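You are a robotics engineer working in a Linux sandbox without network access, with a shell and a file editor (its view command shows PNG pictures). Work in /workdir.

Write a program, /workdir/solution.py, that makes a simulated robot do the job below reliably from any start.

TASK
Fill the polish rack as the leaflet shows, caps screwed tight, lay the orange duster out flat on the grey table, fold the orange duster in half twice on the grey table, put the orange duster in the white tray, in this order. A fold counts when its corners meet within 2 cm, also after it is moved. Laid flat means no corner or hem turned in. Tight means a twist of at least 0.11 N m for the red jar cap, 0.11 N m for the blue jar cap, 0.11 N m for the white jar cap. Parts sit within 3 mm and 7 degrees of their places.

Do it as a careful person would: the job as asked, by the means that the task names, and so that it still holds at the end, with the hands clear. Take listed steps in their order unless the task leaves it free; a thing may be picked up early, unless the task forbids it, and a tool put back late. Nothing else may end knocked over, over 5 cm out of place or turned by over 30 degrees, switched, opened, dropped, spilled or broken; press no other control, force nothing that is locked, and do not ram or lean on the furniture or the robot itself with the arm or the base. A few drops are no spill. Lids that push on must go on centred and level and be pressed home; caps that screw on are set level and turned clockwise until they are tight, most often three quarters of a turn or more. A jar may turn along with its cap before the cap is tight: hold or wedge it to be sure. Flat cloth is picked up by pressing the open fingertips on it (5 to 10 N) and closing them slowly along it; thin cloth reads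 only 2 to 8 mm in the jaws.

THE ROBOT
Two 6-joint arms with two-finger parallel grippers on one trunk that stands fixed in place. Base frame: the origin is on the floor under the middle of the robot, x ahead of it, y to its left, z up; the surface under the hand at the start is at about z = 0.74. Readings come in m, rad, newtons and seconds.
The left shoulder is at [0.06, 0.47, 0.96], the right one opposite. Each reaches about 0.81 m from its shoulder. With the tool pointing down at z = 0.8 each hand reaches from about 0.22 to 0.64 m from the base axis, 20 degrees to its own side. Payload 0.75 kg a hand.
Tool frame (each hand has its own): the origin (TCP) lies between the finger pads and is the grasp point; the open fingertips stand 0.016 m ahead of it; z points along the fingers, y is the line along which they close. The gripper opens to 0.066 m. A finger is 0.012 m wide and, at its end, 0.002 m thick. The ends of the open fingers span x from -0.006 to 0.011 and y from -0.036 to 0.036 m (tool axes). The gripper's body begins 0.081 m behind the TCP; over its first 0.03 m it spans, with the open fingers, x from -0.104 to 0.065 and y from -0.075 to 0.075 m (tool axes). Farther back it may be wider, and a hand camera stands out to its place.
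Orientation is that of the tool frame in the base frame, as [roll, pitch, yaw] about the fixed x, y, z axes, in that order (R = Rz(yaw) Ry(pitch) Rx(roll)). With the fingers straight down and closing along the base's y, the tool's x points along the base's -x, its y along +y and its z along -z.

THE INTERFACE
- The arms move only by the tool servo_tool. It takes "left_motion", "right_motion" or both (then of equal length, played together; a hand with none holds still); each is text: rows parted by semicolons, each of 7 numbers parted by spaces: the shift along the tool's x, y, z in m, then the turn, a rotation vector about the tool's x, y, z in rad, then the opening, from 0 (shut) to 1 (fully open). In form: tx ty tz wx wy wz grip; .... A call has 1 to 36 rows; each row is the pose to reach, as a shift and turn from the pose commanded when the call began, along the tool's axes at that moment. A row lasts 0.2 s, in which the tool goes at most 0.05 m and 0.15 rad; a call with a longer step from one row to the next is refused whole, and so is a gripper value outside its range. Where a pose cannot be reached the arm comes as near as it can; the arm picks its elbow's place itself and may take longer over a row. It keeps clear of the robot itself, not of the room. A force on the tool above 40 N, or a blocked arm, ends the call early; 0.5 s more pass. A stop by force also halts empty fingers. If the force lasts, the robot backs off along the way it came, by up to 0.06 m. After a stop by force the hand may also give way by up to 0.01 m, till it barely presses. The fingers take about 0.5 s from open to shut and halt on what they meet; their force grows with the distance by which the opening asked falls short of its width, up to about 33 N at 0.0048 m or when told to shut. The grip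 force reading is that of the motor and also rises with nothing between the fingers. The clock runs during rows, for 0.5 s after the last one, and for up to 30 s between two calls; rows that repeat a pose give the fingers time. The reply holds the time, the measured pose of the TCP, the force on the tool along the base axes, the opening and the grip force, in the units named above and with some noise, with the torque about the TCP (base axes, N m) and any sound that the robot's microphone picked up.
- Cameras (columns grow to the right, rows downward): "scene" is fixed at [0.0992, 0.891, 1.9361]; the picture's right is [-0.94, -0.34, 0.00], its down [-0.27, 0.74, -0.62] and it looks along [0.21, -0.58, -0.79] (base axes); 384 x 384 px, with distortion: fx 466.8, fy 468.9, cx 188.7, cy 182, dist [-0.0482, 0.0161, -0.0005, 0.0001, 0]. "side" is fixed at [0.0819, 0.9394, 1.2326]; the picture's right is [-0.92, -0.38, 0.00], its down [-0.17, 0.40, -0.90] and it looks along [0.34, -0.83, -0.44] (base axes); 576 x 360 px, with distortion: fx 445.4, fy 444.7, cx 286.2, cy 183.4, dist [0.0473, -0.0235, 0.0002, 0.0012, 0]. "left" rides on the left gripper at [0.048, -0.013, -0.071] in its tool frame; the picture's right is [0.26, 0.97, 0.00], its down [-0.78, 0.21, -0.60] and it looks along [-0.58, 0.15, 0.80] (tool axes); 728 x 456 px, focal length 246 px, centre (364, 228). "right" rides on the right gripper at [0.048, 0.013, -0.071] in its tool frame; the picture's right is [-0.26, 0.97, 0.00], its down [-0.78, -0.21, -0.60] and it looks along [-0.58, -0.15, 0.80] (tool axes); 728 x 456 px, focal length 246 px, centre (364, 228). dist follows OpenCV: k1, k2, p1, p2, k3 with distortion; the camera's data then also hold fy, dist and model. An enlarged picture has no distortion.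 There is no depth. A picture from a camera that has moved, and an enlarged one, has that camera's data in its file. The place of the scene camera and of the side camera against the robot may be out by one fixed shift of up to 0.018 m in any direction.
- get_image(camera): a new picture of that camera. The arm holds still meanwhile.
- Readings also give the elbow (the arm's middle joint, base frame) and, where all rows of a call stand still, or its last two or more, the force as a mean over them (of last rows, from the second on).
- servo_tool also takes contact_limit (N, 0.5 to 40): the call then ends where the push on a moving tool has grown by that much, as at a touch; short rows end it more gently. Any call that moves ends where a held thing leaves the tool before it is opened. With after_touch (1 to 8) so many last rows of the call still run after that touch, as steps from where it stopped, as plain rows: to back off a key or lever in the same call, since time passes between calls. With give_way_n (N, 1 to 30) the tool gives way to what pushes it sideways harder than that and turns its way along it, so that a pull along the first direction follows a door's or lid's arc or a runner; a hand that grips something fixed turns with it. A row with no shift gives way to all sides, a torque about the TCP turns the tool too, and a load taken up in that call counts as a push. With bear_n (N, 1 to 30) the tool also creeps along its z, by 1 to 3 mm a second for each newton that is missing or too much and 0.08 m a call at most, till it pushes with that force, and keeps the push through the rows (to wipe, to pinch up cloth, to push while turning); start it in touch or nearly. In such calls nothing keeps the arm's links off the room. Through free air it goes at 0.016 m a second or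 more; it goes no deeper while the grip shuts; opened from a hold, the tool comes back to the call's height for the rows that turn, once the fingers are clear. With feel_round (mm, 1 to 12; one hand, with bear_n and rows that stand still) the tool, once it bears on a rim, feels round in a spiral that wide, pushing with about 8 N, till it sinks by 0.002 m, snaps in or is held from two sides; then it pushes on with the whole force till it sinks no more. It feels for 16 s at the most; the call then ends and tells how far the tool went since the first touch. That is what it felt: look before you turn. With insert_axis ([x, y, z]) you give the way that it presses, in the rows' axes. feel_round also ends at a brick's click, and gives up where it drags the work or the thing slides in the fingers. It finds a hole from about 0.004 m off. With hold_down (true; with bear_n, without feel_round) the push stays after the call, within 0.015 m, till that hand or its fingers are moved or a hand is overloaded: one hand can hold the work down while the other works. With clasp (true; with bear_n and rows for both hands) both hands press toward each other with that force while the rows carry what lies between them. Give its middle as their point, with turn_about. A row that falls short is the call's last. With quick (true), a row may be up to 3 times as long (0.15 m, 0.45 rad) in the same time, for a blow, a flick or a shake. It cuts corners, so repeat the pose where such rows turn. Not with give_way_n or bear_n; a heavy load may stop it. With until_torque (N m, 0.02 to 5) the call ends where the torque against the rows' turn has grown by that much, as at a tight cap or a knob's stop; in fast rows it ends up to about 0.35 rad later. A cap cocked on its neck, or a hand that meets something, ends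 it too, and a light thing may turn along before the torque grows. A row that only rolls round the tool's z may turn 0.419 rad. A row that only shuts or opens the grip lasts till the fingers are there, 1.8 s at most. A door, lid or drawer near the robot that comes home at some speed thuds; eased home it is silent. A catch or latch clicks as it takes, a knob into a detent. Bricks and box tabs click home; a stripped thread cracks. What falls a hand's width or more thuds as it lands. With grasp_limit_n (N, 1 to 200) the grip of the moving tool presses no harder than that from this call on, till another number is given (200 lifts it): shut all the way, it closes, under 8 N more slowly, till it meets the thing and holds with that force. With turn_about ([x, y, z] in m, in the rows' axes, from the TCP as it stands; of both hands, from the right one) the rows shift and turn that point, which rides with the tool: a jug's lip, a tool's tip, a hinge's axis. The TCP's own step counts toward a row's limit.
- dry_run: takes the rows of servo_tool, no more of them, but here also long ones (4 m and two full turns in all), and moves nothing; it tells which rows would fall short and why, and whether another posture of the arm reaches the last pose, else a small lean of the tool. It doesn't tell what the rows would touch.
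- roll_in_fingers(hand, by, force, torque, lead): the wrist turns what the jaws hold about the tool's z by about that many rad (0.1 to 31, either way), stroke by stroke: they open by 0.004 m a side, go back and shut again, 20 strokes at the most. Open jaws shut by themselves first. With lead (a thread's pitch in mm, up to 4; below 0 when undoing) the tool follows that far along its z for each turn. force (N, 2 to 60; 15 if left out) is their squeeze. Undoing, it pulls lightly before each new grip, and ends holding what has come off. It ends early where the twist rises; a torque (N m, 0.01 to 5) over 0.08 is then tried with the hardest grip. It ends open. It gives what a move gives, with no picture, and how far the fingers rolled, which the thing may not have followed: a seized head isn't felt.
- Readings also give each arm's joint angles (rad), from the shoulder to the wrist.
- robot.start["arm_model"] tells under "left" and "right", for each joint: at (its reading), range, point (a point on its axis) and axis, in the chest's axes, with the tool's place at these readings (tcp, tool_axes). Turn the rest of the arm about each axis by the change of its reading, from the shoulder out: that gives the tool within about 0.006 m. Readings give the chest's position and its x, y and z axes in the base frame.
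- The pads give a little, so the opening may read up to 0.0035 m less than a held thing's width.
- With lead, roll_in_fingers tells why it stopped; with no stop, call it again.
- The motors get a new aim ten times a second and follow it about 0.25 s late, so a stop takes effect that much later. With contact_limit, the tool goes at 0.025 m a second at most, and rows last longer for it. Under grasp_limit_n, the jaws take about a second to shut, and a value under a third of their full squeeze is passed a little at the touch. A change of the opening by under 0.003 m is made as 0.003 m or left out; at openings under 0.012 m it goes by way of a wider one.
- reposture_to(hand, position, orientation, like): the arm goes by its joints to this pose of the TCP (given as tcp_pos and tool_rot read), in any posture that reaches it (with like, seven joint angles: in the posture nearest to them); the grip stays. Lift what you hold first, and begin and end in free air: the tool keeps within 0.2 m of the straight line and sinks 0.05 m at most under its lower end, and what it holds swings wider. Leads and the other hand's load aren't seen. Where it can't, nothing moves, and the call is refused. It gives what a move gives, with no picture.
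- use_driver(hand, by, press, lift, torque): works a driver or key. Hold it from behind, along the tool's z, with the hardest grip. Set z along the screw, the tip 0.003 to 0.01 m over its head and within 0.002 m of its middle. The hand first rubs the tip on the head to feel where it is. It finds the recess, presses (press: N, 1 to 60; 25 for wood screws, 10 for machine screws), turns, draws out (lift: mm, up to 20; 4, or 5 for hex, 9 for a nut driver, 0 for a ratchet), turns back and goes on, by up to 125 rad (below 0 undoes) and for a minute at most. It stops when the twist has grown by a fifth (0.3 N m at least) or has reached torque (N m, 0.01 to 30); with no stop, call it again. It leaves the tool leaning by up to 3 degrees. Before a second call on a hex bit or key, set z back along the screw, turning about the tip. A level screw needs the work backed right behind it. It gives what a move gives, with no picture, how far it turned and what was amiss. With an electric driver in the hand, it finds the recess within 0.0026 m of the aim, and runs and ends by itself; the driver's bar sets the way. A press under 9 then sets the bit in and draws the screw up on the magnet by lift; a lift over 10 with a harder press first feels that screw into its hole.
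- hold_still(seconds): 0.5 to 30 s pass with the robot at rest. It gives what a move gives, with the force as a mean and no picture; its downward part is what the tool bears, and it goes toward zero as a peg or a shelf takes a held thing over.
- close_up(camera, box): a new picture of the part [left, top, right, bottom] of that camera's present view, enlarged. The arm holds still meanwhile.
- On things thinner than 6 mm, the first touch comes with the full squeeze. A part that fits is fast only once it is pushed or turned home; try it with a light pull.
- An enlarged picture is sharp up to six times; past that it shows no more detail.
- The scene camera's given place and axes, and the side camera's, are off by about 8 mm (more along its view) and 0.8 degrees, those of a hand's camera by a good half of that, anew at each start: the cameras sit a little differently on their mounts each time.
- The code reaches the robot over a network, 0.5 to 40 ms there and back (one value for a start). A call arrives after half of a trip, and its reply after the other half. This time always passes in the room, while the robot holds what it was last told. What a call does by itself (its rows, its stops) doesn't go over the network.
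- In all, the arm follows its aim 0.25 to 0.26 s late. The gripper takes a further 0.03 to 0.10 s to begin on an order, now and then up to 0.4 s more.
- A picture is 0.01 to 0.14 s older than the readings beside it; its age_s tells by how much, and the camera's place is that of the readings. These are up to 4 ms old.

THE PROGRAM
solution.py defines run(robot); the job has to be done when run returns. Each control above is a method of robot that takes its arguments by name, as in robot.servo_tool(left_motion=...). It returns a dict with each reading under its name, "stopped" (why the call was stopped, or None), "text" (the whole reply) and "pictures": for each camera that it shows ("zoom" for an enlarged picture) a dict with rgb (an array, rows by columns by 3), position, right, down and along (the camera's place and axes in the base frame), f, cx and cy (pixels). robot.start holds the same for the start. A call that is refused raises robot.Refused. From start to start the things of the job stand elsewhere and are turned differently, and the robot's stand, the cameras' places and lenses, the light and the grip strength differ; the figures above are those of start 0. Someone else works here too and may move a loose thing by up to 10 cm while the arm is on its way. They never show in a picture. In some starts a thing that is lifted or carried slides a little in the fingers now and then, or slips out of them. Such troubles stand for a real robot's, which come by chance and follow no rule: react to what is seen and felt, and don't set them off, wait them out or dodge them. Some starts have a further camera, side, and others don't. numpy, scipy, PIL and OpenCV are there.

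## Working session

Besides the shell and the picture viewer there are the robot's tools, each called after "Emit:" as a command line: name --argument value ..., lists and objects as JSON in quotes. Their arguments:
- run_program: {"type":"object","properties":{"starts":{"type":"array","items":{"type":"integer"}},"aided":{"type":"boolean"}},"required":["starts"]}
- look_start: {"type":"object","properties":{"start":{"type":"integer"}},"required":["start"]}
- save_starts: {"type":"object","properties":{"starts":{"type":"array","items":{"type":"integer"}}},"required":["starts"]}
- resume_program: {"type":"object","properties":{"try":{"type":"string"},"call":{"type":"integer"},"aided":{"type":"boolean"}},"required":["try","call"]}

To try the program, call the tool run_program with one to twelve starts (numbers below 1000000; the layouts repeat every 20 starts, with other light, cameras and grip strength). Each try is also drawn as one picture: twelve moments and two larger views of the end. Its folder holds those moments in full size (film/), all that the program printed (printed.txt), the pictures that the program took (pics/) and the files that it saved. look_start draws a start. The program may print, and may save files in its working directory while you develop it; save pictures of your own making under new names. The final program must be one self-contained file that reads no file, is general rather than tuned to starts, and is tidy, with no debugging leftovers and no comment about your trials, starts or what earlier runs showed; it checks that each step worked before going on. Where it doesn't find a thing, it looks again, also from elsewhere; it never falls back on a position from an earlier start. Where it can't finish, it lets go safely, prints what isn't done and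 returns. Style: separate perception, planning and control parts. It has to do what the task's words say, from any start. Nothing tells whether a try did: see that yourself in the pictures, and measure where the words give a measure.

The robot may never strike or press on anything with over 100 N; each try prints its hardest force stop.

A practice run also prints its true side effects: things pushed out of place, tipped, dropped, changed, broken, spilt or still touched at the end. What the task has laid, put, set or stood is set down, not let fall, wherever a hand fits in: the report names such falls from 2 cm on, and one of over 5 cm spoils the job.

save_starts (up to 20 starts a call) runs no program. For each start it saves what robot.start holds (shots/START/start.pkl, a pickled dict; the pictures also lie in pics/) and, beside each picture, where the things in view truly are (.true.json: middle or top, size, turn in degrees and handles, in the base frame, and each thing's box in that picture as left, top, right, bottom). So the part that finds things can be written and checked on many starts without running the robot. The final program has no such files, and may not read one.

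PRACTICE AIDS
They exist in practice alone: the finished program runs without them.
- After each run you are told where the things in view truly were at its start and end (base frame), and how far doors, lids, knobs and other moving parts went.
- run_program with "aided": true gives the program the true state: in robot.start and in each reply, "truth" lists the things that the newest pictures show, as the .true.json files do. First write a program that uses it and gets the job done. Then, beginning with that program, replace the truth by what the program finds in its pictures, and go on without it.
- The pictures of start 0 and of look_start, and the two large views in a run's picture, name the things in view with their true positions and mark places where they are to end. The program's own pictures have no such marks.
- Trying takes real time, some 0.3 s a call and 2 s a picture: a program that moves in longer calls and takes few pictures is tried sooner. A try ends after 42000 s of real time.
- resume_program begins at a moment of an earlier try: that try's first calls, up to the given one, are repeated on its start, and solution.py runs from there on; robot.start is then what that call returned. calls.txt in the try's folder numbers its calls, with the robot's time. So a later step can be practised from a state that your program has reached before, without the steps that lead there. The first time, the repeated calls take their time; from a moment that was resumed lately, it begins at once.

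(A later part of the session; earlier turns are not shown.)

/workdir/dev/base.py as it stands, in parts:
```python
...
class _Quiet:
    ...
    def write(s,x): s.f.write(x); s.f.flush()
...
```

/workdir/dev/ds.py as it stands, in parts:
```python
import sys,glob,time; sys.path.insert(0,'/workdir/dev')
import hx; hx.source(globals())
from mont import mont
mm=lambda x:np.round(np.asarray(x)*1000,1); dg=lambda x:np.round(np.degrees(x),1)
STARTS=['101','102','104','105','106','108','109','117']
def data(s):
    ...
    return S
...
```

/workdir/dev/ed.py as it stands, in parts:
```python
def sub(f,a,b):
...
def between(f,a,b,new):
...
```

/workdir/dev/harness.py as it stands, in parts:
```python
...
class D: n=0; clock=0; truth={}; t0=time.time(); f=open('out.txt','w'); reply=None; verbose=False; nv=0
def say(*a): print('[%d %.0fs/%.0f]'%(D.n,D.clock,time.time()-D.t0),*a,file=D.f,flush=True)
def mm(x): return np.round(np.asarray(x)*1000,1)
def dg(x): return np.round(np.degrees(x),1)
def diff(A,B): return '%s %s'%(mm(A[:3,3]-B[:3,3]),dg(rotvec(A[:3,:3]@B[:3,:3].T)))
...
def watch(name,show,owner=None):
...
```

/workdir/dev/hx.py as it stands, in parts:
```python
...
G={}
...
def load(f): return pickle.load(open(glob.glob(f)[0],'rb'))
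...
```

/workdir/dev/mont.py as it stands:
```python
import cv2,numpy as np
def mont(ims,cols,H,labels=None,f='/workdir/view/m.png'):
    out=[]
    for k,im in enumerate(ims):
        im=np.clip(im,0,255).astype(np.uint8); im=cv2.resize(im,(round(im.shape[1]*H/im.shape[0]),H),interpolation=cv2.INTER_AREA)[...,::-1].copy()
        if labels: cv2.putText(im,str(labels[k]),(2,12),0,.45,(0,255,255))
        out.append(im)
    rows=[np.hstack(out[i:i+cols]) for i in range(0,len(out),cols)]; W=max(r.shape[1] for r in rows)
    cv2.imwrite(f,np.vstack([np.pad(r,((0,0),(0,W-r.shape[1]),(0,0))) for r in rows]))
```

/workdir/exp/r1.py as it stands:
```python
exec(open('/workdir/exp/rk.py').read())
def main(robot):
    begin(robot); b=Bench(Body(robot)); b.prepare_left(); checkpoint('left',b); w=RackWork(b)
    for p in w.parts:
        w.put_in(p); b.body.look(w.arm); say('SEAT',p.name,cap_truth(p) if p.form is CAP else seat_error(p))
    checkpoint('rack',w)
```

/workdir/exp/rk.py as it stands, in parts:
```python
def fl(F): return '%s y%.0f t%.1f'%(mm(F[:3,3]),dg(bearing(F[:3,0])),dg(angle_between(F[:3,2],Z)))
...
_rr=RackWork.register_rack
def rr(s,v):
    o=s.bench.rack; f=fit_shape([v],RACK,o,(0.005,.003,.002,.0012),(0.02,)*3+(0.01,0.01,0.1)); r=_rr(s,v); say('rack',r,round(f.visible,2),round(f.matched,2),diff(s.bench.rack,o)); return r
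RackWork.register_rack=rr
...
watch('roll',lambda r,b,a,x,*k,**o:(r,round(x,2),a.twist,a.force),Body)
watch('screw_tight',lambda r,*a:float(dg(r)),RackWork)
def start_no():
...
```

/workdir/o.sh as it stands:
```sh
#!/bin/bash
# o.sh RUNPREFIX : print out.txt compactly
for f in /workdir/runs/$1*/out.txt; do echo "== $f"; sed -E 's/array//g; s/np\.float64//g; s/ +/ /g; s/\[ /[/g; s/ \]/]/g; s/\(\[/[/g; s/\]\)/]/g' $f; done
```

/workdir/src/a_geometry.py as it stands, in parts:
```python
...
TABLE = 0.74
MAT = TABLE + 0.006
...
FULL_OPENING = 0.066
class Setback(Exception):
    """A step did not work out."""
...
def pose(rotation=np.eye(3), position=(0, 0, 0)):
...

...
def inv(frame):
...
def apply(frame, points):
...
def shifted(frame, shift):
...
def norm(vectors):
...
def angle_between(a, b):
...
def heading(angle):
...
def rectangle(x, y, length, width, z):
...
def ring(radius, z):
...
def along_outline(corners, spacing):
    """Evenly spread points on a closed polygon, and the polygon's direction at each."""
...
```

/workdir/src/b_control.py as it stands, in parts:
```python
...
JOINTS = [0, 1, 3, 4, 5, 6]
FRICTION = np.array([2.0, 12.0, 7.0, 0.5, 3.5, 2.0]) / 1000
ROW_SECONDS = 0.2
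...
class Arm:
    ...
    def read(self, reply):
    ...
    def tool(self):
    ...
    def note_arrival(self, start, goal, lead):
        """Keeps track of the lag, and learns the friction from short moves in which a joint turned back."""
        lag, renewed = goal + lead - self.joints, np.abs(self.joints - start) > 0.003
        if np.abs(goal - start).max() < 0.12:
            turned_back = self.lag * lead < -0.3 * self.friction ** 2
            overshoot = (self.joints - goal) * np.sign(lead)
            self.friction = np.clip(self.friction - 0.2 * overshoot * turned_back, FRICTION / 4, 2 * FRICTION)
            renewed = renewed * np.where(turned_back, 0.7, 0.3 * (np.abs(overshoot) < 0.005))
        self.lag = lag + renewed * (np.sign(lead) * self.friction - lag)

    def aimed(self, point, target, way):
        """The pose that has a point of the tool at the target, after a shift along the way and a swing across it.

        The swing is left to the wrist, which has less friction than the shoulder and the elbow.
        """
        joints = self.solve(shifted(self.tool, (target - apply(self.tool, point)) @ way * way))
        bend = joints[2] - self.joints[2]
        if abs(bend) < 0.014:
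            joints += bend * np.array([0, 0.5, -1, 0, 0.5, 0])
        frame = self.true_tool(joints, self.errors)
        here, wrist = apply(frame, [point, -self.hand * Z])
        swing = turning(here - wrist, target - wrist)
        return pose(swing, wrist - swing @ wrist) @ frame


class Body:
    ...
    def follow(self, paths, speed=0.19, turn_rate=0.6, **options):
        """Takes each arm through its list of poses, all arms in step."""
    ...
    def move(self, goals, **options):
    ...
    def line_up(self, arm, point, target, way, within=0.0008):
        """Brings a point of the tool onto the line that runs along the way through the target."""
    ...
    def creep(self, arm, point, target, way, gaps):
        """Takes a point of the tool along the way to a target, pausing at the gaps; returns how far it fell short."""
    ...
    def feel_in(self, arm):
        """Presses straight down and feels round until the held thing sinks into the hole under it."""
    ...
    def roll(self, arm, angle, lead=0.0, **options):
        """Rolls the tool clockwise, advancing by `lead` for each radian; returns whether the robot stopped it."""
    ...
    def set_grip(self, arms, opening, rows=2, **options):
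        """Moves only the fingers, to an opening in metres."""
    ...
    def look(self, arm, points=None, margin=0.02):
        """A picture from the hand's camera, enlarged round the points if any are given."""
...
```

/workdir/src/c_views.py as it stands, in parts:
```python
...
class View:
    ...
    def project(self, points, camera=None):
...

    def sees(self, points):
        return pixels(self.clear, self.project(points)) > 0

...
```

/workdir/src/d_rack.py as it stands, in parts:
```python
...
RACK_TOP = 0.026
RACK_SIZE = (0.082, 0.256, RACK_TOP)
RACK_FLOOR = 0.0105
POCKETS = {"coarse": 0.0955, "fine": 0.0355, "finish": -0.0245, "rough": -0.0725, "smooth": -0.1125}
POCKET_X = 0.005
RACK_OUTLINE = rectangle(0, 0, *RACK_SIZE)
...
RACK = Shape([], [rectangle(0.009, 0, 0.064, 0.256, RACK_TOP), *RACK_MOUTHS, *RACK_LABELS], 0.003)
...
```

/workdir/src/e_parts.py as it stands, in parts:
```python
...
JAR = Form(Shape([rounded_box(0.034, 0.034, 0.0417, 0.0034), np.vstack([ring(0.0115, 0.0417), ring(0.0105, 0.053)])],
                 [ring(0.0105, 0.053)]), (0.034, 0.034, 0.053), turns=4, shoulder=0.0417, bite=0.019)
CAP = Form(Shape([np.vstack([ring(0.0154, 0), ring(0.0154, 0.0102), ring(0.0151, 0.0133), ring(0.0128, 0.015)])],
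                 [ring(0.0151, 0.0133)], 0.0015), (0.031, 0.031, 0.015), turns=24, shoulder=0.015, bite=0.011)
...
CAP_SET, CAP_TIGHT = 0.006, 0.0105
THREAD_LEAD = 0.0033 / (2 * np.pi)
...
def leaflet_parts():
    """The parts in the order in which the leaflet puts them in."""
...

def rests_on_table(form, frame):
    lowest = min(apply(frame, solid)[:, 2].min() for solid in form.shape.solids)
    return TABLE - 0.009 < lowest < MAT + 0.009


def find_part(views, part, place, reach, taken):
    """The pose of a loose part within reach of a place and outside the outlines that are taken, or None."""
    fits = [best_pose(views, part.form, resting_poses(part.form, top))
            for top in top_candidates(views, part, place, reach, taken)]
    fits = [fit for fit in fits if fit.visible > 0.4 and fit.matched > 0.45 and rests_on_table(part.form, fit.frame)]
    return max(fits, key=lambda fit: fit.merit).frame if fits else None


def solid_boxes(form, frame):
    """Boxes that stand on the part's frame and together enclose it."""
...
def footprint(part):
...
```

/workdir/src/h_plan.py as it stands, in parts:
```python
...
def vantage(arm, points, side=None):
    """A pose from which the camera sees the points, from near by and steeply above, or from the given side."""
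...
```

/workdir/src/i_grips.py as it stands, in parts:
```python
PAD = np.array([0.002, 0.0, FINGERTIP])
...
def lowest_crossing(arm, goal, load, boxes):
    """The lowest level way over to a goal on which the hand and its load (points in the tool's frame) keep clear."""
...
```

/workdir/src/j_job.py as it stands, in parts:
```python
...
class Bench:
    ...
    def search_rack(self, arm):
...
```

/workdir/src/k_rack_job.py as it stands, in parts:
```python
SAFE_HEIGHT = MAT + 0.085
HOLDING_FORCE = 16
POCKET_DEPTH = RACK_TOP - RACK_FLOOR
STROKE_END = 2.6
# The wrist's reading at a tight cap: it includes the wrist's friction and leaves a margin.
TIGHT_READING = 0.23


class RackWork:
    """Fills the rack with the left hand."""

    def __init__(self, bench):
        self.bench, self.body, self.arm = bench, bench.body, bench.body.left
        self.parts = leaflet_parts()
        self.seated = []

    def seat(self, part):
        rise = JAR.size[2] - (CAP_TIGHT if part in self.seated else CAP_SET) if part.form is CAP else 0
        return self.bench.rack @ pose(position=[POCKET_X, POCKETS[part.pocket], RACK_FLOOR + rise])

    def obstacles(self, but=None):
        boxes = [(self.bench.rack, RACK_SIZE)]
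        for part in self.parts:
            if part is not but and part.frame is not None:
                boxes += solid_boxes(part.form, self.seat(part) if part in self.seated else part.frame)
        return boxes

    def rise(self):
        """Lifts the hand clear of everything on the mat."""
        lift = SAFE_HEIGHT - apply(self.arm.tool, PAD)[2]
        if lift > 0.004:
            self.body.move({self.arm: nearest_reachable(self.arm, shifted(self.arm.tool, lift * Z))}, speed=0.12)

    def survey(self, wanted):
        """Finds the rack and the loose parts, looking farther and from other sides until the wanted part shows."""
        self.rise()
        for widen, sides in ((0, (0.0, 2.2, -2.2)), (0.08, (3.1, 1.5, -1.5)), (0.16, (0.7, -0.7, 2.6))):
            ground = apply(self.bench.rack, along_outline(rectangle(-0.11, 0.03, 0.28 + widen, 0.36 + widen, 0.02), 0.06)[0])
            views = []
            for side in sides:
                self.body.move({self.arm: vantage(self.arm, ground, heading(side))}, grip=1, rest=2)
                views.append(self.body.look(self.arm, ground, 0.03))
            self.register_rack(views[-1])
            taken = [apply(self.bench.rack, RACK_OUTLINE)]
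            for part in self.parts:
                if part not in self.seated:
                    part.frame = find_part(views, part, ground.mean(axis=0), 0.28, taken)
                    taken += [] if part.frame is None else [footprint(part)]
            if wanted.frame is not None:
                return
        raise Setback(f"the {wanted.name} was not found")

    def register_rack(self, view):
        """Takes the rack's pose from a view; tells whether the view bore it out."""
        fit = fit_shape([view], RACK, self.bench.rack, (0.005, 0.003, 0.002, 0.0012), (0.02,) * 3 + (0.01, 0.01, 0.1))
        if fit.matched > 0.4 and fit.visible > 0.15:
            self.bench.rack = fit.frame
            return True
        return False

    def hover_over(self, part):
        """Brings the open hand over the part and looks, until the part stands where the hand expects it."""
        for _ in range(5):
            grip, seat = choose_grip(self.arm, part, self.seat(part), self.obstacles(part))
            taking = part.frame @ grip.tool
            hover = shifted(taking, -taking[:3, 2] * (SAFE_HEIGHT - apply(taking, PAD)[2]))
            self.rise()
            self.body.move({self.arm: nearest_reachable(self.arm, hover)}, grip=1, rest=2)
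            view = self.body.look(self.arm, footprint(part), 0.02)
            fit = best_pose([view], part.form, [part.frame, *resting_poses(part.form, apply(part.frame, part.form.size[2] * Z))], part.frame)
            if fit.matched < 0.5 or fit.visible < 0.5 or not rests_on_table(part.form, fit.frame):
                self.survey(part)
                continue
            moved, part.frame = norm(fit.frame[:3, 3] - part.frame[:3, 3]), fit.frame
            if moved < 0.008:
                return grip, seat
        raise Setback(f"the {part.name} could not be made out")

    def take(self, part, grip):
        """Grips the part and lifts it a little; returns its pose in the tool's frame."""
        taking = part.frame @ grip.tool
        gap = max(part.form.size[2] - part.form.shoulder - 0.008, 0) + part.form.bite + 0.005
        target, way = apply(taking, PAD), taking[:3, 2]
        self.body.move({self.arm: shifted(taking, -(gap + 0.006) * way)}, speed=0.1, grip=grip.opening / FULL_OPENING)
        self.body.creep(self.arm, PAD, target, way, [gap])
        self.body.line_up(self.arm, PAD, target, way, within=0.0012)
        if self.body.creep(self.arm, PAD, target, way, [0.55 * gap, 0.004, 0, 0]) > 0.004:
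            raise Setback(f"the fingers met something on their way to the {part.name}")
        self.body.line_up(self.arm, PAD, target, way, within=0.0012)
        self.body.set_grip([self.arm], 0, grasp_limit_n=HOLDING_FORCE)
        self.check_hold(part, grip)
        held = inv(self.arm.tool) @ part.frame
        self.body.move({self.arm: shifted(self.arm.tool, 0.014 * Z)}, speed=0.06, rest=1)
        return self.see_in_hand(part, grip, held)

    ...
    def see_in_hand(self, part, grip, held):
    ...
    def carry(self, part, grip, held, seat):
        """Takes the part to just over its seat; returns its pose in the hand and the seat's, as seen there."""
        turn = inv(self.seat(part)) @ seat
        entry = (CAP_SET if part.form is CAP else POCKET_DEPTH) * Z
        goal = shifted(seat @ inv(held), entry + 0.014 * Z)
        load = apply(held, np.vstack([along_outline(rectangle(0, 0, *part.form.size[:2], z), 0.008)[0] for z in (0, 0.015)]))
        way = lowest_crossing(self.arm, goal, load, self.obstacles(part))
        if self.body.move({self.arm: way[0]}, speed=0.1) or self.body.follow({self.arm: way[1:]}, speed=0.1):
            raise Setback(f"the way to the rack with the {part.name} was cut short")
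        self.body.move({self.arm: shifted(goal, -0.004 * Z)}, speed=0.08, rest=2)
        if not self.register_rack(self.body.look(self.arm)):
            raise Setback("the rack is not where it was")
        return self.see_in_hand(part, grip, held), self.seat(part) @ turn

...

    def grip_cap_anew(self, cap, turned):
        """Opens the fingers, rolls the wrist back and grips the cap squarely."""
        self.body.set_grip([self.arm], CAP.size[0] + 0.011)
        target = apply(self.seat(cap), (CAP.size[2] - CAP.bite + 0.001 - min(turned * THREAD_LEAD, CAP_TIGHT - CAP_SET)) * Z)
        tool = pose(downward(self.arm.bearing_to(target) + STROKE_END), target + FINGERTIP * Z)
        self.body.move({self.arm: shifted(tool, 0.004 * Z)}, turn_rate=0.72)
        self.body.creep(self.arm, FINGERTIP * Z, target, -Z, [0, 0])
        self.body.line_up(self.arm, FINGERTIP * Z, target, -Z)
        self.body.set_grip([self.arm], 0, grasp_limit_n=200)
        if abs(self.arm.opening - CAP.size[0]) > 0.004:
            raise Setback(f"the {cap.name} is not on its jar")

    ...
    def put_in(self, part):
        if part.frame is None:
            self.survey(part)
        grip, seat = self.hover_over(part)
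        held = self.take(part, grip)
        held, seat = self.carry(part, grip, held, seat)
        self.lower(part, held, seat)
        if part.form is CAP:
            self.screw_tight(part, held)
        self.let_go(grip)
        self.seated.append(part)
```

```bash
cd /workdir && for r in 209 217; do ./o.sh 040_start$r | grep "roll (\|screw" | sed -E 's/\[[0-9]+ [0-9]+s\/[0-9]+\] //; s/roll \((False|True), \(?([-0-9.]+)\)?, ([-0-9.]+), \[[^,]*,[^,]*, ([-0-9. ]+)\]\)/\1 \2:\3(\4)/; s/False //' | tr '\n' ' ' | sed 's/screw_tight [0-9.]*/&\n/g'; done; ./o.sh 040_start209 | grep "creep\|line_up" | cut -c1-110 | sed -n 1,40p
```

```text
1.7:0.1(3.4) 0.74:0.04(4.3) 1.7:0.06(4.9) 1.7:0.08(3.) 1.52:0.08(2.8) 1.7:0.04(0.6) True 1.7:-0.05(-0.4) 0.09:0.23(-0.3) 0.09:0.55(0.5) screw_tight 546.4
 1.7:0.05(6.8) 0.86:0.04(4.5) 1.7:0.02(3.9) 1.7:0.02(1.8) 1.52:0.03(2.2) 1.7:0.13(5.1) True 1.7:-0.01(-0.8) 0.09:0.18(2.) 0.09:0.68(5.) 0.09:0.66(3.7) screw_tight 562.5
 1.7:0.02(4.7) 0.94:0.0(7.1) 1.7:0.04(4.5) 1.7:0.02(3.5) 1.52:0.01(1.8) 1.7:0.17(0.6) 0.09:0.2(6.9) 0.09:0.27(5.6) 0.09:0.26(5.8) screw_tight 543.5
 1.7:0.02(1.2) 1.7:0.04(1.5) 1.52:0.05(1.7) 1.7:0.08(3.3) 1.7:0.04(2.7) True 1.51:-0.06(2.5) 0.09:0.22(2.3) 0.09:0.21(2.4) 0.09:0.41(1.4) 0.09:0.34(-1.1) screw_tight 552.2
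 1.7:0.04(3.8) 0.99:0.04(2.5) 1.7:0.11(-0.7) 1.7:0.06(1.4) 1.54:0.04(-0.4) 1.7:0.21(0.3) 0.09:0.22(6.1) 0.09:0.26(4.3) 0.09:0.41(1.4) screw_tight 546.6
 1.7:0.05(6.8) 1.1:-0.01(8.7) 1.7:0.11(5.9) 1.7:0.1(7.5) 1.54:0.05(2.7) True 1.7:-0.01(-0.2) 0.09:0.2(-0.4) 0.09:0.22(-0.4) 0.09:0.49(0.3) 0.09:0.61(-0.7) screw_tight 552.4
 [36 75s/75] creep ((27.3), [1.8, 0.5, 27.3], [-6.5, 1.5, 1.9])
[37 76s/76] line_up ([-0.4, 0.1, 27.3], 0.9, [2. , 12. , 7. , 0.5, 3.1, 1.7])
[40 79s/78] creep (np.int64(0), [-0.3, 0.2, -1.2], [-9. , 2.8, 2.2])
[40 79s/78] line_up ([-0.3, 0.2, -1.2], 1.8, [2. , 12. , 7. , 0.5, 3.2, 2.1])
[50 88s/89] creep ((18.0), [-0. , 0. , 16.8], [-13.3, 1.2, -0.2])
[50 88s/89] line_up ([-0. , 0. , 16.8], 2.2, [2. , 16. , 5.1, 0.5, 2.1, 2.1])
[52 90s/91] creep ((8.5), [-0.9, -0. , 7.5], [-8.5, 1. , 2.2])
[54 92s/93] creep ((-1.0), [-0.4, -0. , 0.1], [-10. , 0.5, 2.9])
[62 99s/100] creep ((27.3), [2.3, -0.5, 28.], [-3.5, 1.6, 2.8])
[63 100s/100] line_up ([1.8, -0.3, 27.9], 0.5, [2.2, 20. , 6.2, 1. , 1.7, 1.1])
[66 104s/102] creep (np.int64(0), [-1.7, 0.7, -1.5], [-6.1, 2. , 1.7])
[67 105s/103] line_up ([-0.4, -0.2, -1.6], 0.5, [2.2, 20. , 6.2, 1. , 1.6, 0.5])
[77 113s/114] creep ((18.0), [-0.8, 0.2, 16.9], [-9.6, 1.7, 1.])
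[77 113s/114] line_up ([-0.8, 0.2, 16.9], 1.6, [2.2, 20.5, 6.2, 1. , 3.6, 0.5])
[79 115s/116] creep ((8.5), [0.9, -0.6, 14.], [-10.5, 2.3, 7.7])
[80 120s/122] creep ((-1.0), [0.6, -0.5, -0.3], [-6. , 1.4, 1.7])
[89 128s/129] creep ((27.3), [0.4, 0.8, 25.7], [-1. , 0.3, 3.5])
[89 128s/129] line_up ([0.4, 0.8, 25.7], 0.2, [2.2, 21.1, 6.2, 1. , 2.9, 0.5])
[92 131s/131] creep (np.int64(0), [-1.1, 0.3, -1.7], [-1.9, 0.5, 3.3])
[92 131s/131] line_up ([-1.1, 0.3, -1.7], 0.8, [2.2, 21.1, 6.2, 1. , 2.1, 0.5])
[102 141s/143] creep ((18.0), [0.3, 1.5, 15.5], [-13.6, 5. , 0.6])
[106 144s/146] line_up ([0.9, 1.1, 18.4], 1.1, [2.2, 21.1, 6.2, 1. , 3.1, 0.8])
[108 146s/149] creep ((8.5), [0.5, 0.4, 13.2], [-12.9, 4.5, 6.6])
[109 151s/155] creep ((-1.0), [0.8, -1.1, -0.3], [-8.3, 3.4, 0.3])
[118 159s/162] creep ((16.0), [-0.6, 0.1, 15.3], [-0.3, -0.8, 3.8])
[118 159s/162] line_up ([-0.6, 0.1, 15.3], 0.2, [2.2, 21.1, 6.2, 1. , 3.5, 1.4])
[121 162s/164] creep (np.int64(0), [0.2, -0.7, -0.], [-0.3, -0.5, 2.4])
[121 162s/164] line_up ([0.2, -0.7, -0.], 0.1, [2.2, 21.1, 6.2, 1. , 3.5, 1.4])
[131 172s/176] creep ((8.5), [-1. , 0.4, 8.1], [-9.7, 1. , 1.5])
[132 173s/177] line_up ([0.2, 0.1, 8.6], 0.9, [2.2, 19.3, 7. , 1. , 3.6, 1.6])
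[134 175s/179] creep ((-1.0), [0.4, 0. , -0.2], [-8.8, 1.8, 3.2])
[134 175s/179] creep ((-1.0), [0.4, 0. , -0.2], [-8.8, 1.8, 3.2])
[142 193s/194] creep (np.int64(0), [-0.1, 0.3, 0.4], [-10.2, 1.1, 0.6])
[142 193s/194] line_up ([-0.1, 0.3, 0.4], 0.1, [2.2, 20.4, 7. , 1. , 3.6, 2.4])
[150 213s/218] creep (np.int64(0), [-3.5, 0.5, 0.6], [9.5, -1.6, -3.7])
[154 217s/220] line_up ([0.4, 0.5, 1.6], 0.4, [2.2, 20.4, 7. , 1. , 5.9, 2.4])
[166 230s/237] creep ((16.0), [1.6, 0.6, 15.5], [2.2, 0.6, 3.1])
[168 232s/238] line_up ([0.7, 0.9, 15.], 0.3, [2.2, 20.4, 7. , 1. , 5.9, 2.4])
[171 235s/240] creep (np.int64(0), [-1.5, 1. , -0.7], [-2.3, 1. , 3.2])
[173 237s/241] line_up ([0.5, 0.9, -1.4], 0.4, [2.2, 20.4, 7. , 1. , 4.8, 2.4])
```

```bash
cd /workdir && python - <<'E'
import numpy as np,glob
np.set_printoptions(precision=1,suppress=True,linewidth=220)
for run,n in (('040_start204',8),('040_start202',20)):
    M=np.loadtxt('runs/%s/moves.txt'%run); print(run)
    for r in M[-n:]:
        q0,l0,g,q1,l1=r[1:31].reshape(5,6)*1000
        print('want',(g-q0)[:5],'got',(q1-q0)[:5],'lag0',l0[:5],'n',int(r[32]))
E
```

```text
040_start204
want [  951.3   666.4 -1020.3  -528.4   519. ] got [  957.7   674.2 -1025.6  -533.2   517.9] lag0 [ -2.  -12.    7.    0.5  -3.5] n 19
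want [ -302.4   -23.5   889.    125.2 -1015.6] got [ -302.6   -15.1   882.8   126.1 -1011.7] lag0 [ 2.  12.  -7.  -0.5  3.5] n 8
want [  8.4  52.7  17.6 -14.3 -66.5] got [  4.7  46.5  17.5  -7.9 -63.6] lag0 [-2.  12.   7.   0.5 -3.5] n 2
want [  0.1  20.3   0.    2.6 -12.9] got [  0.6   9.6   4.3  -1.8 -11.3] lag0 [ 3.6 18.2  7.1 -2.8 -5.5] n 2
want [  0.1  37.7   0.    3.2 -30.5] got [  0.2  29.2   0.   -0.9 -23.9] lag0 [ 1.  22.7  1.5  5.  -4.6] n 3
want [  0.1  35.    0.    4.  -28.6] got [ -0.5  24.4   1.7  -0.6 -28.2] lag0 [  1.2  20.5   1.5   5.1 -10.2] n 3
want [  0.   19.4   0.    6.1 -11.1] got [ 0.4  8.3 -0.3  0.5 -9.2] lag0 [ 2.1 22.6 -0.2  5.6 -3.7] n 2
want [ 0.  11.3  0.   4.7 -1.4] got [ 0.1  0.2  0.5 -0.  -0.7] lag0 [ 1.2 23.2  0.2  6.7 -4.8] n 1
040_start202
want [ 0.   0.   0.  -5.7  4.4] got [-0.6  1.  -1.7  0.3  2.8] lag0 [-0.9  6.7  8.  -6.1 -7.1] n 1
want [  0.1  28.2   0.   -4.5 -17.3] got [ 0.7 28.2 -0.5  2.6 -8.7] lag0 [-0.4  5.   4.5 -6.5  3.5] n 3
want [  0.1  24.7   0.   -8.7 -27.8] got [ -0.3  26.   -1.6   0.5 -25.4] lag0 [-0.7 12.   3.3 -7.6 -6. ] n 2
want [ 0.   8.4  0.  -8.1 -7.6] got [-0.2  7.1 -2.8  0.1 -4.3] lag0 [-0.  11.1  4.5 -9.7 -5.6] n 1
want [ 0.   2.8  0.  -7.6  0.6] got [-0.2  1.7  0.9  0.  -2.6] lag0 [ 0.3 12.9  5.5 -8.6 -6.2] n 1
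want [ 0.   0.   0.  -7.2  2.5] got [ 0.2 -0.1  0.5 -0.  -1.4] lag0 [ 0.5 13.1  1.9 -8.1  0. ] n 1
want [ 0.   0.   0.  -7.7  3.1] got [ 0.2  0.1 -0.7  0.   0.5] lag0 [ 0.3  6.   1.5 -7.7  7.8] n 1
want [ 0.   0.   0.  -8.1  3.7] got [-0.1  0.2 -0.5 -0.   0.2] lag0 [ 0.1  5.9  2.1 -8.2  6.5] n 1
want [ 0.   0.   0.  -7.9  4.1] got [-0.1  0.2 -0.5 -0.   0.2] lag0 [ 0.2  5.6  2.6 -8.6  7.3] n 1
want [  0.  -28.   -4.9  -0.2  32.9] got [  0.8 -11.4  -9.8   5.   27.4] lag0 [ 0.2  5.4  3.1 -8.4  7.8] n 2
want [  0.  -63.  -18.   -0.7  81. ] got [  2.4 -60.6 -15.1   0.4  73.2] lag0 [ -0.5 -19.3  -3.4  -5.6   9.4] n 2
want [-151.2  247.6 -469.4   -2.7  182.2] got [-146.6  243.5 -473.5    8.   186.2] lag0 [ -2.9 -17.   -6.6  -1.6  11.7] n 6
want [ -4.6   9.8   7.5 -10.7 -13.1] got [ -4.6  10.5   3.   -7.4 -18.2] lag0 [-2.  15.3 -4.6  0.5  3.9] n 1
want [ 0.  11.8  0.  -3.6  0.9] got [-1.   3.6  8.  -1.8 -9.6] lag0 [-2.  14.8  9.2 -1.8 -1.7] n 2
want [ 0.  10.5  0.   0.7 -2.9] got [ 0.1  9.4  1.5 -1.4 -0.8] lag0 [-0.  23.4 -5.2 -2.8  7.1] n 1
want [ 0.   0.   0.   1.8 -3.4] got [-0.3  1.9 -2.7  1.9 -3.4] lag0 [-0.1 16.1 -4.3  1.  -7.1] n 1
want [ 0.   8.2  0.   0.8 -4.1] got [ -0.7   2.4   1.4   1.7 -11.8] lag0 [ 0.3  5.7 -0.1  0.9 -5.4] n 1
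want [ 0.  14.4  0.   0.8 -1.2] got [ 0.4  1.4  1.3 -0.1 -5.6] lag0 [ 1.  21.2 -1.5  0.   2.3] n 2
want [  0.    9.9   0.   -4.1 -14.3] got [ 0.1  0.2 -0.9 -0.2 -2.4] lag0 [0. 0. 0. 0. 0.] n 1
want [  0.   17.6   0.   -4.2 -17.3] got [-0.   0.7 -0.6 -0.1 -2. ] lag0 [ -0.1  25.1   0.9  -4.9 -16.4] n 2
```

```bash
cd /workdir && for r in 209 217; do ./o.sh 040_start$r | grep "rack True\|rack False" | cut -c1-90; done; python - <<'E'
exec(open('/workdir/dev/ds.py').read())
import glob
for f in sorted(glob.glob('runs/040_start209/v/*.pkl'))[-4:]: print(f)
ims=[np.clip(hx.load(f).rgb,0,255).astype(np.uint8)[...,::-1] for f in ['runs/040_start209/v/%04d.pkl'%n for n in (162,259,284,312)]]
cv2.imwrite('view/m.png',np.vstack([np.hstack(ims[:2]),np.hstack(ims[2:])]))
E
```

```text
[32 59s/48] rack True 0.99 0.75 [-1. 0.2 -0.1] [-0.2 0. -0.2]
[47 86s/87] rack True 0.56 0.75 [1.3 -0.1 -0.2] [0.1 0. 0.2]
[74 111s/111] rack True 0.73 0.77 [-0.2 0.2 0.5] [0. 0.1 0.]
[99 139s/140] rack True 0.86 0.72 [0.4 -0.3 0.] [-0. 0. -0.]
[128 170s/173] rack True 0.63 0.72 [0.4 -0.2 -0.4] [0.1 -0. 0.1]
[180 244s/250] rack True 0.83 0.7 [0.6 0.2 0.2] [0. -0. -0.3]
[230 317s/333] rack True 0.9 0.69 [0.8 -0.1 0.2] [-0.1 0. -0.4]
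[273 383s/405] rack True 0.89 0.62 [0.3 -0.3 0.3] [-0.2 0. -0.1]
[303 419s/441] rack True 0.35 0.52 [-0.2 -0.2 -0.] [-0. 0.1 0.2]
[30 53s/45] rack True 1.0 0.79 [-0.9 0.1 0.2] [-0.3 0. -0.4]
[49 84s/86] rack True 0.45 0.71 [0.9 -0.2 -0.2] [0.1 0. 0.4]
[75 115s/120] rack True 0.53 0.69 [0.2 0.1 0.2] [0.2 0. -0.1]
[104 146s/151] rack True 0.8 0.67 [0.2 -0.2 -0.] [0. 0.1 0.1]
[132 174s/180] rack True 0.48 0.62 [0.1 0. -0.2] [-0.1 -0. -0.]
[182 248s/261] rack True 0.77 0.75 [-0.2 0.2 0.4] [0.1 0.1 -0.]
[233 325s/353] rack True 0.9 0.7 [0.3 -0.1 -0.3] [-0.1 0. -0.]
[287 408s/441] rack False 0.4 0.2 [0. 0. 0.] [0. 0. 0.]
runs/040_start209/v/0299.pkl
runs/040_start209/v/0303.pkl
runs/040_start209/v/0304.pkl
runs/040_start209/v/0312.pkl
```

View /workdir/view/m.png

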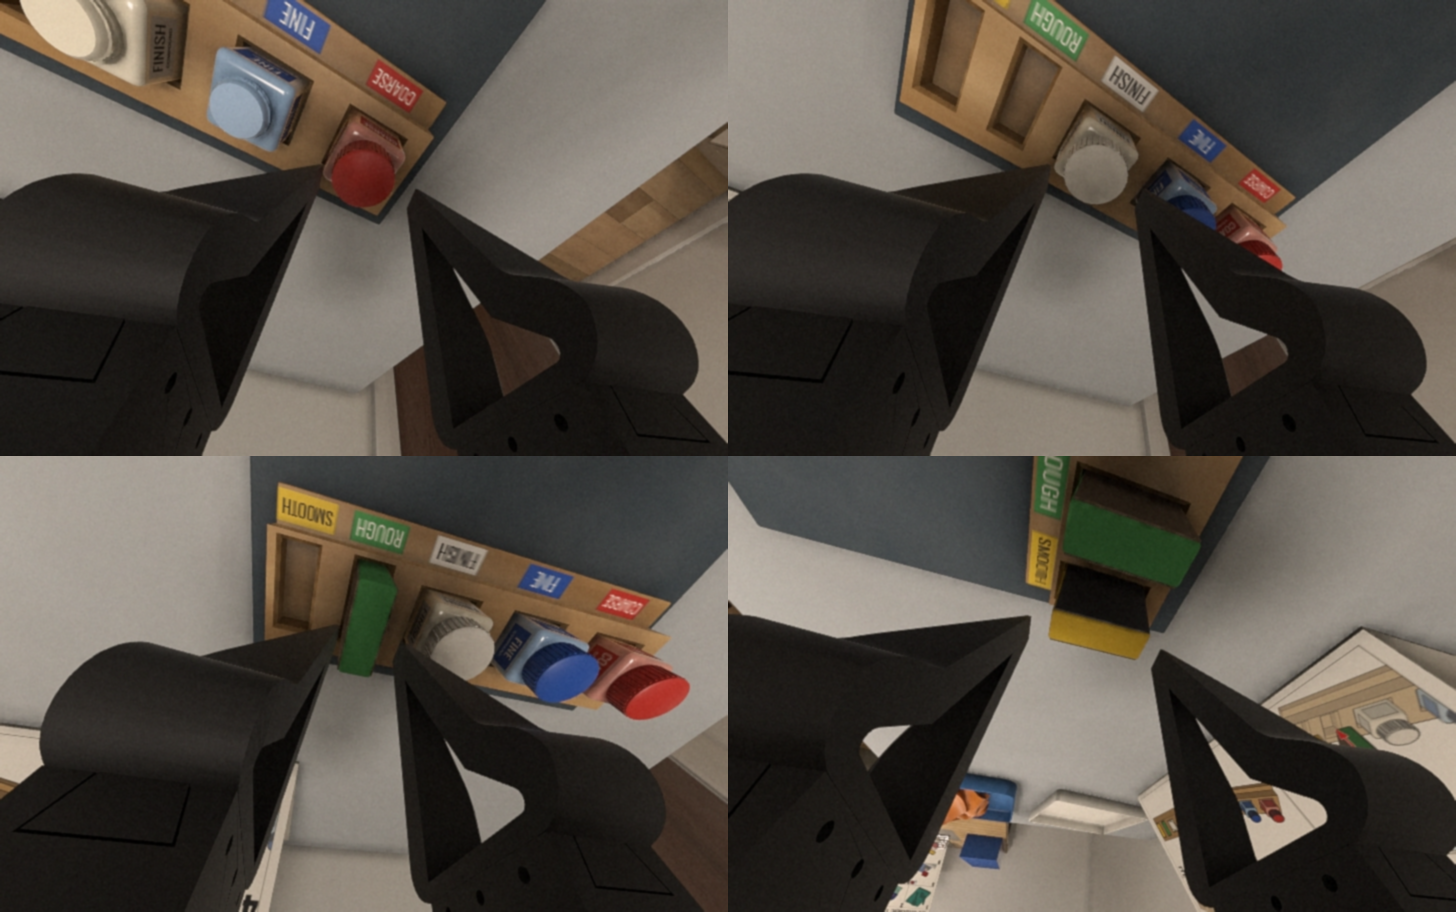

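```bash
cd /workdir
python - <<'E'
import sys; sys.path.insert(0,'dev')
from ed import *
f='src/b_control.py'
between(f,'        lag, renewed = goal + lead','    def aimed','''        lag, short = goal + lead - self.joints, np.abs(goal - start).max() < 0.12
        if short:
            turned_back = self.lag * lead < -0.3 * self.friction ** 2
            overshoot = (self.joints - goal) * np.sign(lead)
            self.friction = np.clip(self.friction - 0.2 * overshoot * turned_back, 0.001, 2 * FRICTION + 0.003)
        expected = np.clip(np.where(np.abs(self.joints - start) > 0.003, np.sign(lead), lag), -self.friction, self.friction)
        self.lag = expected + 0.25 * short * (lag - expected)

''')
sub(f,'FRICTION = np.array([2.0, 12.0, 7.0, 0.5, 3.5, 2.0]) / 1000','FRICTION = np.array([2.0, 15.0, 6.5, 1.5, 3.0, 2.0]) / 1000')
f='src/c_views.py'
sub(f,'''    def sees(self, points):''','''    def hide(self, points):
        """Marks what lies behind a thing as out of sight."""
        cv2.fillConvexPoly(self.clear, cv2.convexHull(np.clip(self.project(points), -2e4, 2e4).astype(np.int32)), 0)

    def sees(self, points):''')
f='src/e_parts.py'
between(f,'def rests_on_table','def find_part','''def rests_on_table(form, frame):
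    lowest = min(apply(frame, solid)[:, 2].min() for solid in form.shape.solids)
    return TABLE - 0.009 < lowest < MAT + 0.009


''')
f='src/k_rack_job.py'
between(f,'SAFE_HEIGHT','    def rise','''SAFE_HEIGHT = MAT + 0.085
# With this grip the pads slip on a cap once it is tight, before the rack turns along.
HOLDING_FORCE = 17
POCKET_DEPTH = RACK_TOP - RACK_FLOOR
STROKE_END = 2.6
# The wrist's reading at a tight cap: it includes the wrist's friction and leaves a margin.
TIGHT_READING = 0.18


class RackWork:
    """Fills the rack with the left hand."""

    def __init__(self, bench):
        self.bench, self.body, self.arm = bench, bench.body, bench.body.left
        self.parts = leaflet_parts()
        self.seated = []
        self.ground = bench.rack @ pose(position=[-0.11, 0.03, 0.02])
        self.taken_from = None

    def seat(self, part, depth=CAP_SET):
        rise = JAR.size[2] - depth if part.form is CAP else 0
        return self.bench.rack @ pose(position=[POCKET_X, POCKETS[part.pocket], RACK_FLOOR + rise])

    def obstacles(self, but=None):
        boxes = [(self.bench.rack, RACK_SIZE)]
        for part in self.parts:
            if part is not but and part.frame is not None:
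                boxes += solid_boxes(part.form, part.frame)
        return boxes

''')
between(f,'    def survey','    def hover_over','''    def register_rack(self, view):
        """Takes the rack's pose from a view; tells whether the view bore it out."""
        for part in self.seated:
            view.hide(footprint(part))
        fit = fit_shape([view], RACK, self.bench.rack, (0.005, 0.003, 0.002, 0.0012), (0.02,) * 3 + (0.01, 0.01, 0.1))
        if fit.matched < 0.45 or fit.visible < 0.12:
            return False
        self.bench.rack = fit.frame
        for part in self.seated:
            part.frame = self.seat(part, CAP_TIGHT)
        return True

    def survey(self, wanted):
        """Finds the rack and the loose parts, looking farther and from other sides until the wanted part shows."""
        self.rise()
        for widen, sides in ((0, (0.0, 2.2, -2.2)), (0.08, (3.1, 1.5, -1.5)), (0.16, (0.7, -0.7, 2.6))):
            ground = apply(self.ground, along_outline(rectangle(0, 0, 0.28 + widen, 0.36 + widen, 0), 0.06)[0])
            views = []
            for side in sides:
                self.body.move({self.arm: vantage(self.arm, ground, heading(side))}, grip=1, rest=2)
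                views.append(self.body.look(self.arm, ground, 0.03))
            if not any([self.register_rack(view) for view in views]):
                self.bench.search_rack(self.arm)
            taken = [apply(self.bench.rack, RACK_OUTLINE)]
            for part in self.parts:
                if part not in self.seated:
                    part.frame = find_part(views, part, ground.mean(axis=0), 0.28, taken)
                    taken += [] if part.frame is None else [footprint(part)]
            if wanted.frame is not None:
                return
        raise Setback(f"the {wanted.name} was not found")

''')
sub(f,'''            if fit.matched < 0.5 or fit.visible < 0.5 or not rests_on_table(part.form, fit.frame):
                self.survey(part)
                continue
            moved, part.frame = norm(fit.frame[:3, 3] - part.frame[:3, 3]), fit.frame
            if moved < 0.008:
''','''            moved = norm(fit.frame[:3, 3] - part.frame[:3, 3])
            if fit.matched < 0.5 or fit.visible < 0.4 or not (moved < 0.008 or rests_on_table(part.form, fit.frame)):
                self.survey(part)
                continue
            part.frame = fit.frame
            if moved < 0.008:
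''')
sub(f,'''[0.55 * gap, 0.004, 0, 0]) > 0.004''','''[0.55 * gap, 0.004, 0, 0, 0]) > 0.004''')
sub(f,'''        held = inv(self.arm.tool) @ part.frame
''','''        held, self.taken_from = inv(self.arm.tool) @ part.frame, self.arm.tool
''')
between(f,'''        if not self.register_rack(self.body.look(self.arm)):
            raise Setback("the rack is not''','    def grip_cap_anew','''        held = self.see_in_hand(part, grip, held)
        view = self.body.look(self.arm)
        view.hide(apply(view.tool @ held, np.vstack(part.form.shape.solids)))
        if not self.register_rack(view):
            raise Setback("the rack is not where it was")
        return held, self.seat(part) @ turn

    def lower(self, part, held, seat):
        """Lines the held part up just over its seat and lowers it in, feeling for the way where it catches."""
        foot, target = held[:3, 3], seat[:3, 3]
        depth = CAP_SET if part.form is CAP else POCKET_DEPTH
        for _ in range(3):
            self.body.creep(self.arm, foot, target, -Z, [depth + 0.006, depth + 0.0025])
            self.body.line_up(self.arm, foot, target, -Z)
            if self.body.creep(self.arm, foot, target, -Z, [depth - 0.002, depth - 0.007]) > depth - 0.0035:
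                self.body.feel_in(self.arm)
            if self.body.creep(self.arm, foot, target, -Z, [0.003, -0.001]) < 0.55 * depth:
                return
            self.body.move({self.arm: shifted(seat @ inv(held), (depth + 0.014) * Z)}, speed=0.05, rest=1)
        raise Setback(f"the {part.name} does not go into its place")

''')
between(f,'        self.body.set_grip([self.arm], 0, grasp_limit_n=200)','@@@END' if 0 else '        self.seated.append(part)\n','''        self.body.set_grip([self.arm], 0, grasp_limit_n=HOLDING_FORCE + max(0.0, turned - 12))
        if abs(self.arm.opening - CAP.size[0]) > 0.004:
            raise Setback(f"the {cap.name} is not on its jar")

    def resists(self):
        """Turns on in small steps; tells whether the cap then resists as a tight one does."""
        readings = []
        for _ in range(5):
            self.body.roll(self.arm, 0.1)
            readings.append(self.arm.twist)
        return min(readings[-3:]) > TIGHT_READING

    def screw_tight(self, cap, square):
        """Turns the cap stroke by stroke until it is tight; `square` tells that the fingers hold it true already."""
        turned = 0.0
        while turned < 22:
            if not square or self.arm.joints[5] < 0.5 - STROKE_END:
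                self.grip_cap_anew(cap, turned)
            square, start = True, self.arm.joints[5]
            stopped = self.body.roll(self.arm, min(start + STROKE_END - 0.2, 1.7), THREAD_LEAD, until_torque=0.12)
            tight = (stopped or self.arm.twist > 0.14) and self.resists()
            turned += start - self.arm.joints[5]
            if tight:
                return
        raise Setback(f"the {cap.name} does not get tight")

    def let_go(self):
        self.taken_from = None
        self.body.set_grip([self.arm], self.arm.opening + 0.008)
        if apply(self.arm.tool, PAD)[2] < SAFE_HEIGHT - 0.02:
            self.body.move({self.arm: shifted(self.arm.tool, -0.028 * self.arm.tool[:3, 2])}, speed=0.08)
        self.rise()

    def put_back(self, part):
        """Sets a part that is still held down where it was taken from, and lets go."""
        if self.taken_from is not None and self.arm.opening > 0.012:
            load = apply(inv(self.taken_from), footprint(part))
            way = lowest_crossing(self.arm, shifted(self.taken_from, 0.015 * Z), load, self.obstacles(part))
            self.body.follow({self.arm: way}, speed=0.1)
            self.body.creep(self.arm, PAD, apply(self.taken_from, PAD), -Z, [0.006, 0.001])
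        self.let_go()

    def height_over_seat(self, part):
        """Looks at the part's place; returns how high over its seat the part stands there, or None if it does not."""
        self.body.set_grip([self.arm], FULL_OPENING)
        seat = self.seat(part, CAP_TIGHT)
        points = apply(seat, np.vstack(part.form.shape.solids))
        for side in (None, 3.1, 0.0):
            if side is not None:
                self.body.move({self.arm: vantage(self.arm, apply(self.bench.rack, RACK_OUTLINE), heading(side))}, rest=2)
            if self.register_rack(self.body.look(self.arm)):
                fit = fit_in_seat(self.body.look(self.arm, points, 0.015), part, self.seat(part, CAP_TIGHT))
                if fit is not None:
                    part.frame = fit
                    return (inv(self.seat(part, CAP_TIGHT)) @ fit)[2, 3]
        return None

    def fetch(self, part):
        """Takes a loose part to its seat; tells whether the fingers hold it true to their axis."""
        if part.frame is None:
            self.survey(part)
        grip, seat = self.hover_over(part)
        held, seat = self.carry(part, grip, self.take(part, grip), seat)
        self.lower(part, held, seat)
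        self.taken_from = None
        return angle_between(held[:3, 2], -Z) < 0.06 and norm(held[:2, 3]) < 0.002

    def put_in(self, part):
        on_jar = False
        for _ in range(6):
            done = False
            try:
                square = False if on_jar else self.fetch(part)
                if part.form is CAP:
                    self.screw_tight(part, square)
                done = True
            except Setback as setback:
                print(f"Trying again, as {setback}.")
            self.put_back(part)
            height = self.height_over_seat(part)
            if height is not None and height < 0.003 and (done or part.form is not CAP):
                break
            on_jar = part.form is CAP and height is not None
            if height is None:
                part.frame = None
        else:
            raise Setback(f"the {part.name} would not go into its place")
''')
f='src/e_parts.py'
sub(f,'def rests_on_table','''def fit_in_seat(view, part, seat):
    """The pose of a part that stands in or just over its seat, or None if the view shows no such part."""
    starts = [shifted(seat, rise * Z) for rise in (0, 0.005, 0.01)]
    floor = seat[2, 3] - 1 if part.form is CAP else seat[2, 3] + RACK_TOP - RACK_FLOOR + 0.002
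    best = max((fit_shape([view], part.form.shape, start, (0.003, 0.002, 0.0012), (0.003, 0.003, 0.02, 0.05, 0.05, 0.1), floor)
                for start in starts), key=lambda fit: fit.merit)
    top = apply(best.frame, part.form.size[2] * Z)
    patch = top + np.vstack([ring(0.003, 0), ring(0.006, 0)])
    patch = patch[view.sees(patch)]
    if best.matched < 0.5 or best.visible < 0.3 or len(patch) < 10 or norm((inv(seat) @ best.frame)[:2, 3]) > 0.004:
        return None
    return best.frame


def rests_on_table''')
sub(f,'''    top = apply(best.frame, part.form.size[2] * Z)
    patch = top + np.vstack([ring(0.003, 0), ring(0.006, 0)])
    patch = patch[view.sees(patch)]
    if best.matched < 0.5 or best.visible < 0.3 or len(patch) < 10 or norm''','''    if best.matched < 0.5 or best.visible < 0.3 or norm''')
s=open('exp/rk.py').read()
s=s.replace("watch('screw_tight',lambda r,*a:float(dg(r)),RackWork)","""watch('height_over_seat',lambda r,w,p:(p.name,r and float(mm(r))),RackWork)
_fs=fit_shape
def fit_shape(v,s,f,spans,*a):
    r=_fs(v,s,f,spans,*a)
    if len(a)==2: D.fs=getattr(D,'fs',[])[-2:]+[(round(float(r.visible),2),round(float(r.matched),2))]
    return r
watch('fit_in_seat',lambda r,v,p,s:(D.fs,r is not None and diff(r,s)))
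watch('survey',lambda r,w,p:[(q.name,q.frame is not None and fl(q.frame)) for q in w.parts if q not in w.seated],RackWork)
_print=print
def print(*a,**k): _print(*a,**k) if k else say('PRINT',*a)""")
s=s.replace("o=s.bench.rack; f=fit_shape([v],RACK,o,(0.005,.003,.002,.0012),(0.02,)*3+(0.01,0.01,0.1)); r=_rr(s,v);","o=s.bench.rack; r=_rr(s,v); f=fit_shape([v],RACK,o,(0.005,.003,.002,.0012),(0.02,)*3+(0.01,0.01,0.1));")
open('exp/rk.py','w').write(s)
E
sed -i 's/b.body.look(w.arm); say/say/' exp/r1.py; ./build.py r1; sed -n '/def put_in/,$p' src/k_rack_job.py | tail -8
```

```text
            if height is not None and height < 0.003 and (done or part.form is not CAP):
                break
            on_jar = part.form is CAP and height is not None
            if height is None:
                part.frame = None
        else:
            raise Setback(f"the {part.name} would not go into its place")
        self.seated.append(part)
```

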